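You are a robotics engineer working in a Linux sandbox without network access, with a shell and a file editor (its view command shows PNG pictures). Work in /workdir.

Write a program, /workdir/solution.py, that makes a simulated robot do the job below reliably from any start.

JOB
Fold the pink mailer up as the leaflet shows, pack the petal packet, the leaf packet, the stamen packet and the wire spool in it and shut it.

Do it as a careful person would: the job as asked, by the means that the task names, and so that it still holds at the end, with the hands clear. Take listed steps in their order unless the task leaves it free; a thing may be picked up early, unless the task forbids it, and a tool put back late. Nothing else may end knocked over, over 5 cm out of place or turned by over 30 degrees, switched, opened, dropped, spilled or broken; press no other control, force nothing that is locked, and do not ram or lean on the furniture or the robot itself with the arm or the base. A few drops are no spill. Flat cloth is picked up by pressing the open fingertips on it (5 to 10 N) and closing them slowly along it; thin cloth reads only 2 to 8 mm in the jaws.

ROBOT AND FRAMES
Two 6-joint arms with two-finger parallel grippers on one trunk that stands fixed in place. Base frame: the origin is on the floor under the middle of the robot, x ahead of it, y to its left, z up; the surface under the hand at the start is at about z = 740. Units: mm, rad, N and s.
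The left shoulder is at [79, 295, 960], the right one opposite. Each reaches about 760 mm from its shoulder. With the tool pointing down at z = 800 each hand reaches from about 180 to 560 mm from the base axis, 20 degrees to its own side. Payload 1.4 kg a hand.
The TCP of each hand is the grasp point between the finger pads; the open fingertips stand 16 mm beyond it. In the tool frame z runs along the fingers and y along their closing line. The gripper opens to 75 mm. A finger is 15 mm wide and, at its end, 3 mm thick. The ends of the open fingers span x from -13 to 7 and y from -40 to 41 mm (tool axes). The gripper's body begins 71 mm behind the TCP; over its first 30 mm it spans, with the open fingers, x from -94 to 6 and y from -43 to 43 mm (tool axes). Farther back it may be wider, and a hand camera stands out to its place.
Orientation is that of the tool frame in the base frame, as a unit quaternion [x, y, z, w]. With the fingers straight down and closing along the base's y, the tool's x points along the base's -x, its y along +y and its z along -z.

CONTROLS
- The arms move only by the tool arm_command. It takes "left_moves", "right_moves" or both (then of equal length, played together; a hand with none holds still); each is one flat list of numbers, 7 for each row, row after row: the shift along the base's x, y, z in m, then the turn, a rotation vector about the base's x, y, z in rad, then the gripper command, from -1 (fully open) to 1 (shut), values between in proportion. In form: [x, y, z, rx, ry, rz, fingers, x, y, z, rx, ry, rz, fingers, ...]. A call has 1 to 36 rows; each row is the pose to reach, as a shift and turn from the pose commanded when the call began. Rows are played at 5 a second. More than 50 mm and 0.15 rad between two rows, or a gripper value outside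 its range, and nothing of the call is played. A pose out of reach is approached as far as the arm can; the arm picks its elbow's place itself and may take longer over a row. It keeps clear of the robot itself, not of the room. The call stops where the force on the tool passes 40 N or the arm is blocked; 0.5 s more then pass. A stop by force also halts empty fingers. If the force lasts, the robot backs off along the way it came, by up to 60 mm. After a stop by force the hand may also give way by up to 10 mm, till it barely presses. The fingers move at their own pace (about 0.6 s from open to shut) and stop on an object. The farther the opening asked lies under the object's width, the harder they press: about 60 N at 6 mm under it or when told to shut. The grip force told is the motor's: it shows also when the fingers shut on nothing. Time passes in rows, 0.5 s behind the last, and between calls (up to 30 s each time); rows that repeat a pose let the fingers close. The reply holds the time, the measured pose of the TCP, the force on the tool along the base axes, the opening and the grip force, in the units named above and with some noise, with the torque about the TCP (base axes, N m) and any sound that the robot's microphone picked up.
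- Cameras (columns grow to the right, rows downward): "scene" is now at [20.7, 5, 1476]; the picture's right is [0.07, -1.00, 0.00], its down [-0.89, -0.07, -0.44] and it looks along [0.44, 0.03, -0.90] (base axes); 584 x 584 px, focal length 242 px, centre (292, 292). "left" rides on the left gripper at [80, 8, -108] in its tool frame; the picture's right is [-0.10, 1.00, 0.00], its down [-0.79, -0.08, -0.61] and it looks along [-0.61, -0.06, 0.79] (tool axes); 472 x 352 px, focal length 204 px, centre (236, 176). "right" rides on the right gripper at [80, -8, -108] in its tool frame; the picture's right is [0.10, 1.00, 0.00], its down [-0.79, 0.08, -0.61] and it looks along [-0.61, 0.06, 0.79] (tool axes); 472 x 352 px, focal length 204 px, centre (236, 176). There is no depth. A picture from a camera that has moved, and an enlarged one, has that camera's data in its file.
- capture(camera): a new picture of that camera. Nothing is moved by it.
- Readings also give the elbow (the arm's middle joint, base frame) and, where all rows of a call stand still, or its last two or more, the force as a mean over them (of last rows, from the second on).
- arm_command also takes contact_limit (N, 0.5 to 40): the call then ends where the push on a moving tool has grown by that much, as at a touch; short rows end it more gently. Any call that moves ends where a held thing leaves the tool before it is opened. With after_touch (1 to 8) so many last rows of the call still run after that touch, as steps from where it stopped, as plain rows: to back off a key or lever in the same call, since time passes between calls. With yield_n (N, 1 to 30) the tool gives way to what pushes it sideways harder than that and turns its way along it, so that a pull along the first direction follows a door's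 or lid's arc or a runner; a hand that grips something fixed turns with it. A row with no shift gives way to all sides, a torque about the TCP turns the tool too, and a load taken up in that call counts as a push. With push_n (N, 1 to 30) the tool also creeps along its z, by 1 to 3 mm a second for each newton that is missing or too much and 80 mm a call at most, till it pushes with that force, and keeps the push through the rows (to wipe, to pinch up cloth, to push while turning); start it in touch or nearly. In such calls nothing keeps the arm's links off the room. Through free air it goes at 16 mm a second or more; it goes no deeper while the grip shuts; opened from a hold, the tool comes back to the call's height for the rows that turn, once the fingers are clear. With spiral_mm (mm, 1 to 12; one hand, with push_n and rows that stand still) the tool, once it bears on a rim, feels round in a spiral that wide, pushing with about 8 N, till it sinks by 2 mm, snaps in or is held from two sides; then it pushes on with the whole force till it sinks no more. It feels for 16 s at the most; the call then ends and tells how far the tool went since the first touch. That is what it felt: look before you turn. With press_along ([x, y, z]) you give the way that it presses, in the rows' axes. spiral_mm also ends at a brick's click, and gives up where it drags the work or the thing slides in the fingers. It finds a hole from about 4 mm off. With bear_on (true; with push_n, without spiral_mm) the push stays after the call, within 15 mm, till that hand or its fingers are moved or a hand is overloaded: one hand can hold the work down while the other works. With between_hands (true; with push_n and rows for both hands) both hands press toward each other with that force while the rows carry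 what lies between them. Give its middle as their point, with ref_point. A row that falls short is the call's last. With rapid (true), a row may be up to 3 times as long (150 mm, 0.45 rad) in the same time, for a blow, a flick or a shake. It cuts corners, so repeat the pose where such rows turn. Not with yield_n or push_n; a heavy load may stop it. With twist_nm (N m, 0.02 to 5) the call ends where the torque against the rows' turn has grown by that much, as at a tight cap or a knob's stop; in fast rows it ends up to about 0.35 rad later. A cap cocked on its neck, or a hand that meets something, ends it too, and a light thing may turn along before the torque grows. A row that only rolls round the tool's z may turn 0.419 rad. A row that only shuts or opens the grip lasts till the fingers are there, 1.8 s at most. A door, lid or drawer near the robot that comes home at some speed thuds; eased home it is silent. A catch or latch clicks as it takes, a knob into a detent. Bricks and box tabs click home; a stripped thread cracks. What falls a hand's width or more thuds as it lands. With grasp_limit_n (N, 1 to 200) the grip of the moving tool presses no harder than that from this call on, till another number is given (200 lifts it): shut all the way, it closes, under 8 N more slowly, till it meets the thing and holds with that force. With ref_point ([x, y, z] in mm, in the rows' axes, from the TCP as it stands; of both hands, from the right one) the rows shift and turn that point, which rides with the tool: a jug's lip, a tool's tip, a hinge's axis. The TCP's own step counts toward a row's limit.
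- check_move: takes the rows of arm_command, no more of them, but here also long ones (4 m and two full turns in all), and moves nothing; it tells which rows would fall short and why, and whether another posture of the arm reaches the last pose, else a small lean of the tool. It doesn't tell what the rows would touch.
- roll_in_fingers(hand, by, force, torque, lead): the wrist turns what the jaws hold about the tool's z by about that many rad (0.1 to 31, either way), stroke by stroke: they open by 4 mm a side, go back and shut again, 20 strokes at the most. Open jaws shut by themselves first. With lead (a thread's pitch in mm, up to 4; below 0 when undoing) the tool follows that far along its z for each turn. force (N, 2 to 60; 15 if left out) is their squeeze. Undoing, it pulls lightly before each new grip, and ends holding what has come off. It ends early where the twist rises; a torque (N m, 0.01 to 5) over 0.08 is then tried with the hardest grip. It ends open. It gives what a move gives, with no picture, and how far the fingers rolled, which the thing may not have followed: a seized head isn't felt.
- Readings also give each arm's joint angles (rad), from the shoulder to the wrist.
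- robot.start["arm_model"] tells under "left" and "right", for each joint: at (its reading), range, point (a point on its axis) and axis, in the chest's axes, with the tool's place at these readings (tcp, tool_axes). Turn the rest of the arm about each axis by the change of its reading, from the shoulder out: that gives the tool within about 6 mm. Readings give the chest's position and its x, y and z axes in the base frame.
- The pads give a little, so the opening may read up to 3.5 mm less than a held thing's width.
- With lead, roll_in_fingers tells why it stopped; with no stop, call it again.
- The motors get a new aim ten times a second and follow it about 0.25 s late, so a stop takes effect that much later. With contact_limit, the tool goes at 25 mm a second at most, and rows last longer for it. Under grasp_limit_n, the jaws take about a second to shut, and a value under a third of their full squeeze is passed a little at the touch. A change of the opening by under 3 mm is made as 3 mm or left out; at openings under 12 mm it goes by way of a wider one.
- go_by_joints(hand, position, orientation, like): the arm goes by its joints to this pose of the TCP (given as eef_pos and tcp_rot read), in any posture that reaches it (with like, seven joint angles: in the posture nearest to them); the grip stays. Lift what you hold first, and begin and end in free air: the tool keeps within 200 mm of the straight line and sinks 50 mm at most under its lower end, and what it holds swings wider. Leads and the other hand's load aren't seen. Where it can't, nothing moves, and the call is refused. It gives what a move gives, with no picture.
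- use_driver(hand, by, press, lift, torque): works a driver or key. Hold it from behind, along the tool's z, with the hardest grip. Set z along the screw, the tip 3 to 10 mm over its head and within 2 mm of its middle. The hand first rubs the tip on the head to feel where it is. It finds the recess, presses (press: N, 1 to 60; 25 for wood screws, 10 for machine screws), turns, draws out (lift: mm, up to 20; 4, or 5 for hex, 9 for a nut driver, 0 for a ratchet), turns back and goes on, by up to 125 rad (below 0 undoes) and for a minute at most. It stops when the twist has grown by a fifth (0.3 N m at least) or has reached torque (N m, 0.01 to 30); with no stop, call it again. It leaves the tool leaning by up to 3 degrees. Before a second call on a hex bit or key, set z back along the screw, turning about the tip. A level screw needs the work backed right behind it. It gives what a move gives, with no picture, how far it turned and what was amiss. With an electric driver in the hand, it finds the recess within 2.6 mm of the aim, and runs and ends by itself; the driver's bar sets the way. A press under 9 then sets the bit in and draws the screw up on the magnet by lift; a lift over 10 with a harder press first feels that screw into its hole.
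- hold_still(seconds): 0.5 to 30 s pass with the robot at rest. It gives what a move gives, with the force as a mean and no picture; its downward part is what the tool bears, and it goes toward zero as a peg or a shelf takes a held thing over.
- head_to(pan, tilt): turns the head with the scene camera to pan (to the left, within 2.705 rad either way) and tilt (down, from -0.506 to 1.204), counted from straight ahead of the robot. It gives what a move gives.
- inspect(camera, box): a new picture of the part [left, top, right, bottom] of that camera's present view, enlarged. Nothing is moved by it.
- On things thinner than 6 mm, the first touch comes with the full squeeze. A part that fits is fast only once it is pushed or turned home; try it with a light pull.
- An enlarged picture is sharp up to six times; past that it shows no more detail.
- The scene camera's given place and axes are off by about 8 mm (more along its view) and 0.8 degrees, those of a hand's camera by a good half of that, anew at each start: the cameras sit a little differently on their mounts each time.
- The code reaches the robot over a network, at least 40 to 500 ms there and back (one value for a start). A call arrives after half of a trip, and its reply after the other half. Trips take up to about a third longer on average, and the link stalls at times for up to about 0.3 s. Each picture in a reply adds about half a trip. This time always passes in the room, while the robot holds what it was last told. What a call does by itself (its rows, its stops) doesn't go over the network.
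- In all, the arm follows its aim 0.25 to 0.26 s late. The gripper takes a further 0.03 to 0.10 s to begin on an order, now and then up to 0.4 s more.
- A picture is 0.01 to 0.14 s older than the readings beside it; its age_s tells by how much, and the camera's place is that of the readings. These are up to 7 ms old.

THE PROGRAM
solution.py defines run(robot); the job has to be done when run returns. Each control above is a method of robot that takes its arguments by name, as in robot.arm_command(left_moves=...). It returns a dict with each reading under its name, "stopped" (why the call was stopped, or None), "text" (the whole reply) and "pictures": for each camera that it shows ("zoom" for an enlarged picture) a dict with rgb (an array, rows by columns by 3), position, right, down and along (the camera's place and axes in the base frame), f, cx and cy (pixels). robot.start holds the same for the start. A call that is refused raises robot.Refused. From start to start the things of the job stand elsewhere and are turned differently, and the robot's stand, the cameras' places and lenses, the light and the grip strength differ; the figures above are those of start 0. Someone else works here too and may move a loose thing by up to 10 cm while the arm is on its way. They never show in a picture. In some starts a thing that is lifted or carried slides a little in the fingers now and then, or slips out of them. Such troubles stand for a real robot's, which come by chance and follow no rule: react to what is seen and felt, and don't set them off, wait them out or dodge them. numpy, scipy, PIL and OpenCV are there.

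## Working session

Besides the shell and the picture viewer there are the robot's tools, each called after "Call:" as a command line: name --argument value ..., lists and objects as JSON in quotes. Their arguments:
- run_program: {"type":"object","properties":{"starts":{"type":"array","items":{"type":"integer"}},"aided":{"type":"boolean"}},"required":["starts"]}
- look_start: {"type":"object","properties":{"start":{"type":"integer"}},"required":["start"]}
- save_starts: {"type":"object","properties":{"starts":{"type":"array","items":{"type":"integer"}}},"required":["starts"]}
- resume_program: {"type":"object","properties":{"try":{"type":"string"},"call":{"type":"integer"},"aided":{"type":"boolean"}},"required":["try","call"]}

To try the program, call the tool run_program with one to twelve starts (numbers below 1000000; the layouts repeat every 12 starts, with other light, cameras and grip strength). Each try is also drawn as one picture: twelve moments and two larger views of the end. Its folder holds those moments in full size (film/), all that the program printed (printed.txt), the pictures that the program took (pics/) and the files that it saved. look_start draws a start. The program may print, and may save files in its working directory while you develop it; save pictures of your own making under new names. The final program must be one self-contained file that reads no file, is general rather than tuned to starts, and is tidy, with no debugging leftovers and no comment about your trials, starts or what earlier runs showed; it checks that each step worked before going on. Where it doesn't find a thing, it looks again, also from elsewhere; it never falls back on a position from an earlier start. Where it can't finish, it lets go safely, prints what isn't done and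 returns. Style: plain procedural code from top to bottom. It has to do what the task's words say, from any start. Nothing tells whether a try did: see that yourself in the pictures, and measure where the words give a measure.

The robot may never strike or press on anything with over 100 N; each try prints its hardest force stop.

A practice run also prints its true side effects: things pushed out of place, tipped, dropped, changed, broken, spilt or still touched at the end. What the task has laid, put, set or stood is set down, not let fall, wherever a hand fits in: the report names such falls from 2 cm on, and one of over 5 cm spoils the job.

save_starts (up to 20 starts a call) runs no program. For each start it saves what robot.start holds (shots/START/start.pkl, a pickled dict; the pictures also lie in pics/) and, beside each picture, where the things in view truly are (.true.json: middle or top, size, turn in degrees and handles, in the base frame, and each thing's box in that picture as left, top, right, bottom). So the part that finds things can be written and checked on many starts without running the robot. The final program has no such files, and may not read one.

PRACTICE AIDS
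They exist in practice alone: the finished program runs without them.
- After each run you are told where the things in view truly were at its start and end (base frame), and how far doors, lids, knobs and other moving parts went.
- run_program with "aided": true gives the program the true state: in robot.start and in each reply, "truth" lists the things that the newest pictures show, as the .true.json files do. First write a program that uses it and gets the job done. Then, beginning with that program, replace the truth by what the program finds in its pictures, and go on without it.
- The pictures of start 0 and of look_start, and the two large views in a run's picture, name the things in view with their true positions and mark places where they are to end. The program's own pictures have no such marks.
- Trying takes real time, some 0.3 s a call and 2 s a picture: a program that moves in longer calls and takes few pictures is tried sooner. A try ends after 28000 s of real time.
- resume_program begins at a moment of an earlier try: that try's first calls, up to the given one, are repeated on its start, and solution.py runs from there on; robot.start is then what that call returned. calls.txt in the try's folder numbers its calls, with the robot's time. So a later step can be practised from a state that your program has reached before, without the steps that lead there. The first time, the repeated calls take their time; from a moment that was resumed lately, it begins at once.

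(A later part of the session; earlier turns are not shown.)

```bash
cd /workdir; ls; ls dev; wc -l dev/*.py | tail -60
```

```text
dev
pics
runs
shots
show_true.py
solution.py
start0
v.png
a2.py
a3.py
a4.py
a5.py
a6.py
a7.py
a8.py
a9.py
cal.pkl
cal_const.py
card.py
devlib.py
dry.py
e1.py
e10.py
e11.py
e12.py
e13.py
e14.py
e15.py
e16.py
e17.py
e18.py
e19.py
e2.py
e20.py
e21.py
e22.py
e23.py
e3.py
e4.py
e5.py
e6.py
e7.py
e8.py
e9.py
geo.py
kin.py
lg.sh
lib0.py
lib1.py
lib2.py
lib3.py
mk.sh
mont.py
o1.txt
o2.txt
opt.py
plot.py
steps.py
steps_old1.py
t1.py
t10.py
t11.py
t12.py
t13.py
t2.py
t3.py
t4.py
t5.py
t6.py
t7.py
t8.py
t9.py
vis0.py
    15 dev/a3.py
    17 dev/a4.py
    10 dev/a5.py
    16 dev/a6.py
    12 dev/a7.py
    31 dev/a8.py
    39 dev/a9.py
     2 dev/cal_const.py
    19 dev/card.py
    40 dev/devlib.py
    49 dev/dry.py
    21 dev/e1.py
    29 dev/e10.py
    10 dev/e11.py
    25 dev/e12.py
     4 dev/e13.py
     5 dev/e14.py
     4 dev/e15.py
     6 dev/e16.py
     4 dev/e17.py
    11 dev/e18.py
     4 dev/e19.py
    21 dev/e2.py
     4 dev/e20.py
     5 dev/e21.py
     4 dev/e22.py
     4 dev/e23.py
    21 dev/e3.py
    14 dev/e4.py
    29 dev/e5.py
    18 dev/e6.py
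    14 dev/e7.py
    19 dev/e8.py
     7 dev/e9.py
    77 dev/geo.py
    27 dev/kin.py
    64 dev/lib0.py
   125 dev/lib1.py
   166 dev/lib2.py
   168 dev/lib3.py
    19 dev/mont.py
    65 dev/opt.py
    17 dev/plot.py
   227 dev/steps.py
   235 dev/steps_old1.py
    15 dev/t1.py
    13 dev/t10.py
    10 dev/t11.py
    14 dev/t12.py
    17 dev/t13.py
    13 dev/t2.py
    12 dev/t3.py
    15 dev/t4.py
    18 dev/t5.py
     7 dev/t6.py
    19 dev/t7.py
    13 dev/t8.py
    13 dev/t9.py
    55 dev/vis0.py
  1977 total
```

```bash
cd /workdir/dev; cat lib3.py
```

```text
import numpy as np, cv2
from scipy.spatial.transform import Rotation as Rot
np.set_printoptions(precision=1, suppress=True, linewidth=200)
TABLE=740.0
TIP=np.array([0,0,16.0]); UP=np.array([0,0,1.0])
HANDS=('left','right'); SIDE={'left':1,'right':-1}; OTHER={'left':'right','right':'left'}
KP=np.array([80,80,80,10,10,10.])
BAND=np.array([5.5,20,14.5,12,12,11.5])/1000
BIAS=np.array([0,-2,-2,0,0,0])/1000
FLEX=0.125/KP; BACK=-0.0017
J6=[0,1,3,4,5,6]
S={}; W=dict
LOG=open('log.txt','w') if __name__!='__main__' else None
class Stop(Exception): pass
def log(*a): print(*a,file=LOG,flush=True)
def V(*a): return np.array(a,float)
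def unit(v): v=np.asarray(v,float); return v/np.linalg.norm(v)
def wrap(a,period=360): return (a+period/2)%period-period/2
def rodr(a,t):
    K=np.array([[0,-a[2],a[1]],[a[2],0,-a[0]],[-a[1],a[0],0]]); return np.eye(3)+np.sin(t)*K+(1-np.cos(t))*K@K
def rot(axis,deg): return rodr(unit(axis),np.radians(deg))
def rvec(R): return Rot.from_matrix(R).as_rotvec()
def cs(deg): return V(np.cos(np.radians(deg)),np.sin(np.radians(deg)),0)
def frame(z,y):
    z=unit(z); y=np.asarray(y,float); y=unit(y-z*(y@z)); return np.column_stack([np.cross(y,z),y,z])
def hand(az=0,lean_to=0,lean=0):
    return rot(cs(lean_to+90),lean)@rot(UP,az)@np.diag([-1.,1,-1])
def arm_model(start,h):
    m=start['arm_model'][h]
    return dict(at=np.array(m['at'])[J6],rng=np.clip(np.array(m['range'])[J6]+[.06,-.06],[[-9],[-9],[.3],[-9],[-9],[-9]],9),pt=np.array(m['point'])[J6]+[0,0,960.],
                ax=np.array([unit(m['axis'][j]) for j in J6]),tcp=np.array(m['tcp'])+[0,0,960.],R=Rot.from_matrix(np.array(m['tool_axes']).T).as_matrix())
def fk(m,q,jac=False):
    R=np.eye(3); t=np.zeros(3); ax=[]; pt=[]
    for j in range(6):
        ax.append(R@m['ax'][j]); pt.append(R@m['pt'][j]+t)
        Rj=rodr(m['ax'][j],q[j]-m['at'][j])
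        t=t+R@(m['pt'][j]-Rj@m['pt'][j]); R=R@Rj
    Rt=R@m['R']; p=R@m['tcp']+t+Rt@TIP
    if not jac: return p,Rt
    ax=np.array(ax); pt=np.array(pt)
    return p,Rt,np.vstack([np.cross(ax,p-pt).T,ax.T]),pt
def ik(m,p,R,q):
    """Joint angles for a tip pose; at a joint limit the hand's lean gives way before its place does."""
    q=np.array(q,float); w=V(1,1,1,40,40,40); lo,hi=m['rng'].T
    for _ in range(60):
        pp,RR,J,_=fk(m,q,True); e=np.r_[p-pp,rvec(R@RR.T)]*w; J=J*w[:,None]; free=np.ones(6,bool)
        for _ in range(3):
            d=np.linalg.solve((J*free).T@(J*free)+(2+e@e/20)*np.eye(6),(J*free).T@e); stuck=((q<=lo)&(d<0))|((q>=hi)&(d>0))
            if not stuck.any(): break
            free&=~stuck
        if np.abs(d).max()<2e-5: break
        q=np.clip(q+d*min(1,0.2/np.abs(d).max()),lo,hi)
    return q,np.linalg.norm(e[:3]),np.degrees(np.linalg.norm(e[3:])/40)
def solve(h,p,R):
    m=S[h]['t']; tries=[]
    for roll in(0,-1.5,1.5):
        tries.append(ik(m,p,R,V(m['at'][0],.3,1.6,1.0,1.57,roll)))
        if tries[-1][1]+tries[-1][2]<.2: break
    return min(tries,key=lambda t:t[1]+t[2])
def grav(m,q):
    p,R,J,pt=fk(m,q,True); ax=J[3:].T
    com=np.array([(pt[1]+pt[2])/2,(pt[2]+pt[3])/2,(pt[3]+pt[4])/2,(pt[4]+pt[5])/2,pt[5]+R@[0,0,45]]); w=np.array([1.4,1.0,.45,.4,.75])*9.81/1000
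    arm=np.array([(w[max(j-1,0):,None]*(com[max(j-1,0):]-pt[j])).sum(0) for j in range(6)])
    return ax[:,1]*arm[:,0]-ax[:,0]*arm[:,1]
def true_model(m,x):
    x=np.array(x); Rb=Rot.from_rotvec(x[15:18]).as_matrix(); o=m['pt'][0]
    return dict(at=m['at']-x[:6],rng=m['rng'],pt=(m['pt']-o)@Rb.T+o+x[12:15],ax=m['ax']@Rb.T,tcp=Rb@(m['tcp']-o)+o+x[12:15],R=Rb@m['R'])
def read(h):
    R=Rot.from_quat(S['last'][h+'_tcp_rot']).as_matrix()
    return np.array(S['last'][h+'_eef_pos'])+R@TIP,R
def joints(h): return np.array(S['last'][h+'_joint angles'])[J6]
def link_angles(h):
    a=S[h]; q=joints(h); return q+FLEX*grav(a['m'],q)+BACK*a['s']
def where(h): return fk(S[h]['t'],link_angles(h))
def set_cal(h,x):
    a=S[h]; a['t']=true_model(a['m'],x); a['x']=np.array(x); a['qd']=link_angles(h); a['p'],a['R']=where(h)
def init(robot,model=None):
    S['robot']=robot; S['last']=robot.start
    for h in HANDS:
        S[h]=dict(m=arm_model(model or robot.start,h),qc=joints(h),cmd=read(h),g=robot.start[h+'_opening'],F=V(0,0,0),at=V(0,0,0),s=np.zeros(6),off=np.zeros(6))
        set_cal(h,np.zeros(18))
def expand(h,way,speed):
    a=S[h]; out=[]; p0,R0,g0,F0,q,at=a['p'],a['R'],a['g'],a['F'],a['qd'],a['at']
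    for w in way:
        p,R,g,F=np.asarray(w.get('p',p0),float)+w.get('by',0),w.get('R',R0),w.get('g',g0),np.asarray(w.get('F',F0),float)
        at=np.asarray(w.get('at',at),float); rv=rvec(R@R0.T); sp=w.get('v',speed); q0=q
        turn=np.linalg.norm(rv)
        if w.get('swing'): q1=solve(h,p,R)[0]; turn=max(turn,np.abs(q1-q0).max()); a['off']=np.zeros(6)
        n=w.get('n') or int(max(1,np.ceil(np.linalg.norm(p-p0)/sp),np.ceil(turn/min(0.13,sp*0.008))))
        ts=list(np.arange(1,n+1)/n)
        if w is way[-1] and 'n' not in w and np.linalg.norm(p-p0)/n+200*turn/n>8: ts[-1:]=1-V(.4,.12,0)/n
        for t in ts:
            k=t*n; pk,Rk=p0+(p-p0)*t,Rot.from_rotvec(rv*t).as_matrix()@R0
            if w.get('swing') and t<1: q=q0+(q1-q0)*t; Rk=fk(a['t'],q)[1]
            q,e,er=ik(a['t'],pk,Rk,q)
            if e>2 or er>4 and (t==1 or not w.get('swing')): log('UNREACHABLE',h,pk,round(e),round(er),q*10); assert e<25
            out.append(dict(qd=q,p=pk,R=Rk,g=g,at=at,F=F0+(F-F0)*k/n))
        p0,R0,g0,F0=p,R,g,F
    return out
def compensate(h,rows):
    a=S[h]; q=a['qd']; s=a['s'].copy(); m=a['m']
    for r in rows:
        s=np.clip(s+(r['qd']-q)/0.0015,-1,1); q=r['qd']
        J=fk(m,q,True)[2]
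        r['s']=s; r['qc']=np.clip(q+a['off']-FLEX*grav(m,q)+s*(BAND-BACK)+BIAS+J.T@np.r_[r['F'],np.cross(r['R']@r['at'],r['F'])]/1000*(1/KP+FLEX),m['rng'][:,0]-0.05,m['rng'][:,1]+0.05)
def tcp(c): return c[0]-c[1]@TIP
def play(rows,**kw):
    n=max(len(v) for v in rows.values())
    for h in rows: rows[h]+=[dict(rows[h][-1]) for _ in range(n-len(rows[h]))]; compensate(h,rows[h])
    fine={h:[] for h in rows}
    for i in range(n):
        prev={h:(fine[h][-1] if fine[h] else S[h]) for h in rows}; k=1
        for h in rows:
            c=rows[h][i]['cmd']=fk(S[h]['m'],rows[h][i]['qc'])
            k=max(k,np.linalg.norm(tcp(c)-tcp(prev[h]['cmd']))/46,np.linalg.norm(rvec(c[1]@prev[h]['cmd'][1].T))/0.14)
        k=int(np.ceil(k))
        for h in rows:
            for j in range(1,k):
                qc=prev[h]['qc']+(rows[h][i]['qc']-prev[h]['qc'])*j/k
                fine[h].append(dict(rows[h][i],qc=qc,cmd=fk(S[h]['m'],qc)))
            fine[h].append(rows[h][i])
    for i in range(0,len(fine[h]),36):
        args={}
        for h in rows:
            c0=S[h]['cmd']
            args[h+'_moves']=[float(x) for r in fine[h][i:i+36] for x in [*(tcp(r['cmd'])-tcp(c0))/1000,*rvec(r['cmd'][1]@c0[1].T),np.clip(1-2*r['g']/75,-1,1)]]
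        if 'dry' in S: S['dry']({h:fine[h][i:i+36] for h in rows})
        r=S['last']=S['robot'].arm_command(**args,**kw); S['calls']=S.get('calls',0)+1
        for h in rows: S[h].update(fine[h][i:i+36][-1])
        extra=[l for l in r['text'].splitlines() if not l.startswith(('time_s','left_','right_','chest','head pan','left joints','right joints','stops so far'))]
        if extra: log('NOTE',r['time_s'],extra)
        if r.get('stopped') or any('short' in l or 'reach' in l for l in extra):
            for h in HANDS: sync(h)
            raise Stop(r.get('stopped'))
    return r
def move(ways,speed=30,**kw):
    return play({h:expand(h,w if isinstance(w,list) else [w],speed) for h,w in ways.items()},**kw)
def settle(*hands,tol=1.0):
    for _ in range(3):
        todo=[h for h in hands if np.linalg.norm(where(h)[0]-fk(S[h]['t'],S[h]['qd'])[0])>tol]
        if 'dbg' in S: log('   settle',[where(h)[0]-S[h]['p'] for h in hands])
        if not todo: return
        for h in todo:
            a=S[h]; e=a['qd']-link_angles(h); big=np.abs(e)>0.0012
            a['off']=a['off']+np.clip(e,-.015,.015)*(big&(e*a['s']>0)); a['s']=np.where(big,np.sign(e),a['s'])
        move({h:W(n=1) for h in todo})
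def force(h):
    a=S[h]; q=joints(h); J=fk(a['m'],q,True)[2][:3]/1000
    w=1/(KP*BAND)
    return np.linalg.lstsq(J.T*w[:,None],(a['qc']-a['off']-BIAS-a['s']*BAND-q)*KP*w,rcond=None)[0]
def proj(c,P):
    d=np.asarray(P,float)-c['position']; z=d@c['along']
    return np.stack([c['cx']+c['f']*(d@c['right'])/z,c['cy']+c['f']*(d@c['down'])/z],-1)
def B(X,Y,Z=0.):
    x,y,a=S['box']; return V(x+X*np.cos(a)-Y*np.sin(a),y+X*np.sin(a)+Y*np.cos(a),TABLE+Z)
def D(X,Y,Z=0.): return B(X,Y,Z)-B(0,0,0)
def unB(p): return V(*[(p-B(0,0))@D(*e) for e in np.eye(3)])
def psi(): return wrap(np.degrees(S['box'][2])+90)
def H(h,az=0,lean_to=0,lean=0):
    """hand() in the mailer's frame, written for the left hand and mirrored for the right."""
    return hand(psi()+SIDE[h]*az,psi()+SIDE[h]*lean_to,lean)
def P(h,out,Y,Z=0.):
    """A point of the mailer's frame, `out` mm toward this hand's own side."""
    return B(-SIDE[h]*out,Y,Z)
def sync(h):
    a=S[h]; p,R=read(h)
    r=S['last']=S['robot'].go_by_joints(hand=h,position=[float(v) for v in p-R@TIP],orientation=Rot.from_matrix(R).as_quat().tolist(),like=S['last'][h+'_joint angles'])
    a['cmd']=(p,R); a['qc']=ik(a['m'],p,R,joints(h))[0]; a['s']=np.zeros(6); a['off']=np.zeros(6); a['F']=V(0,0,0); set_cal(h,a['x'])
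```

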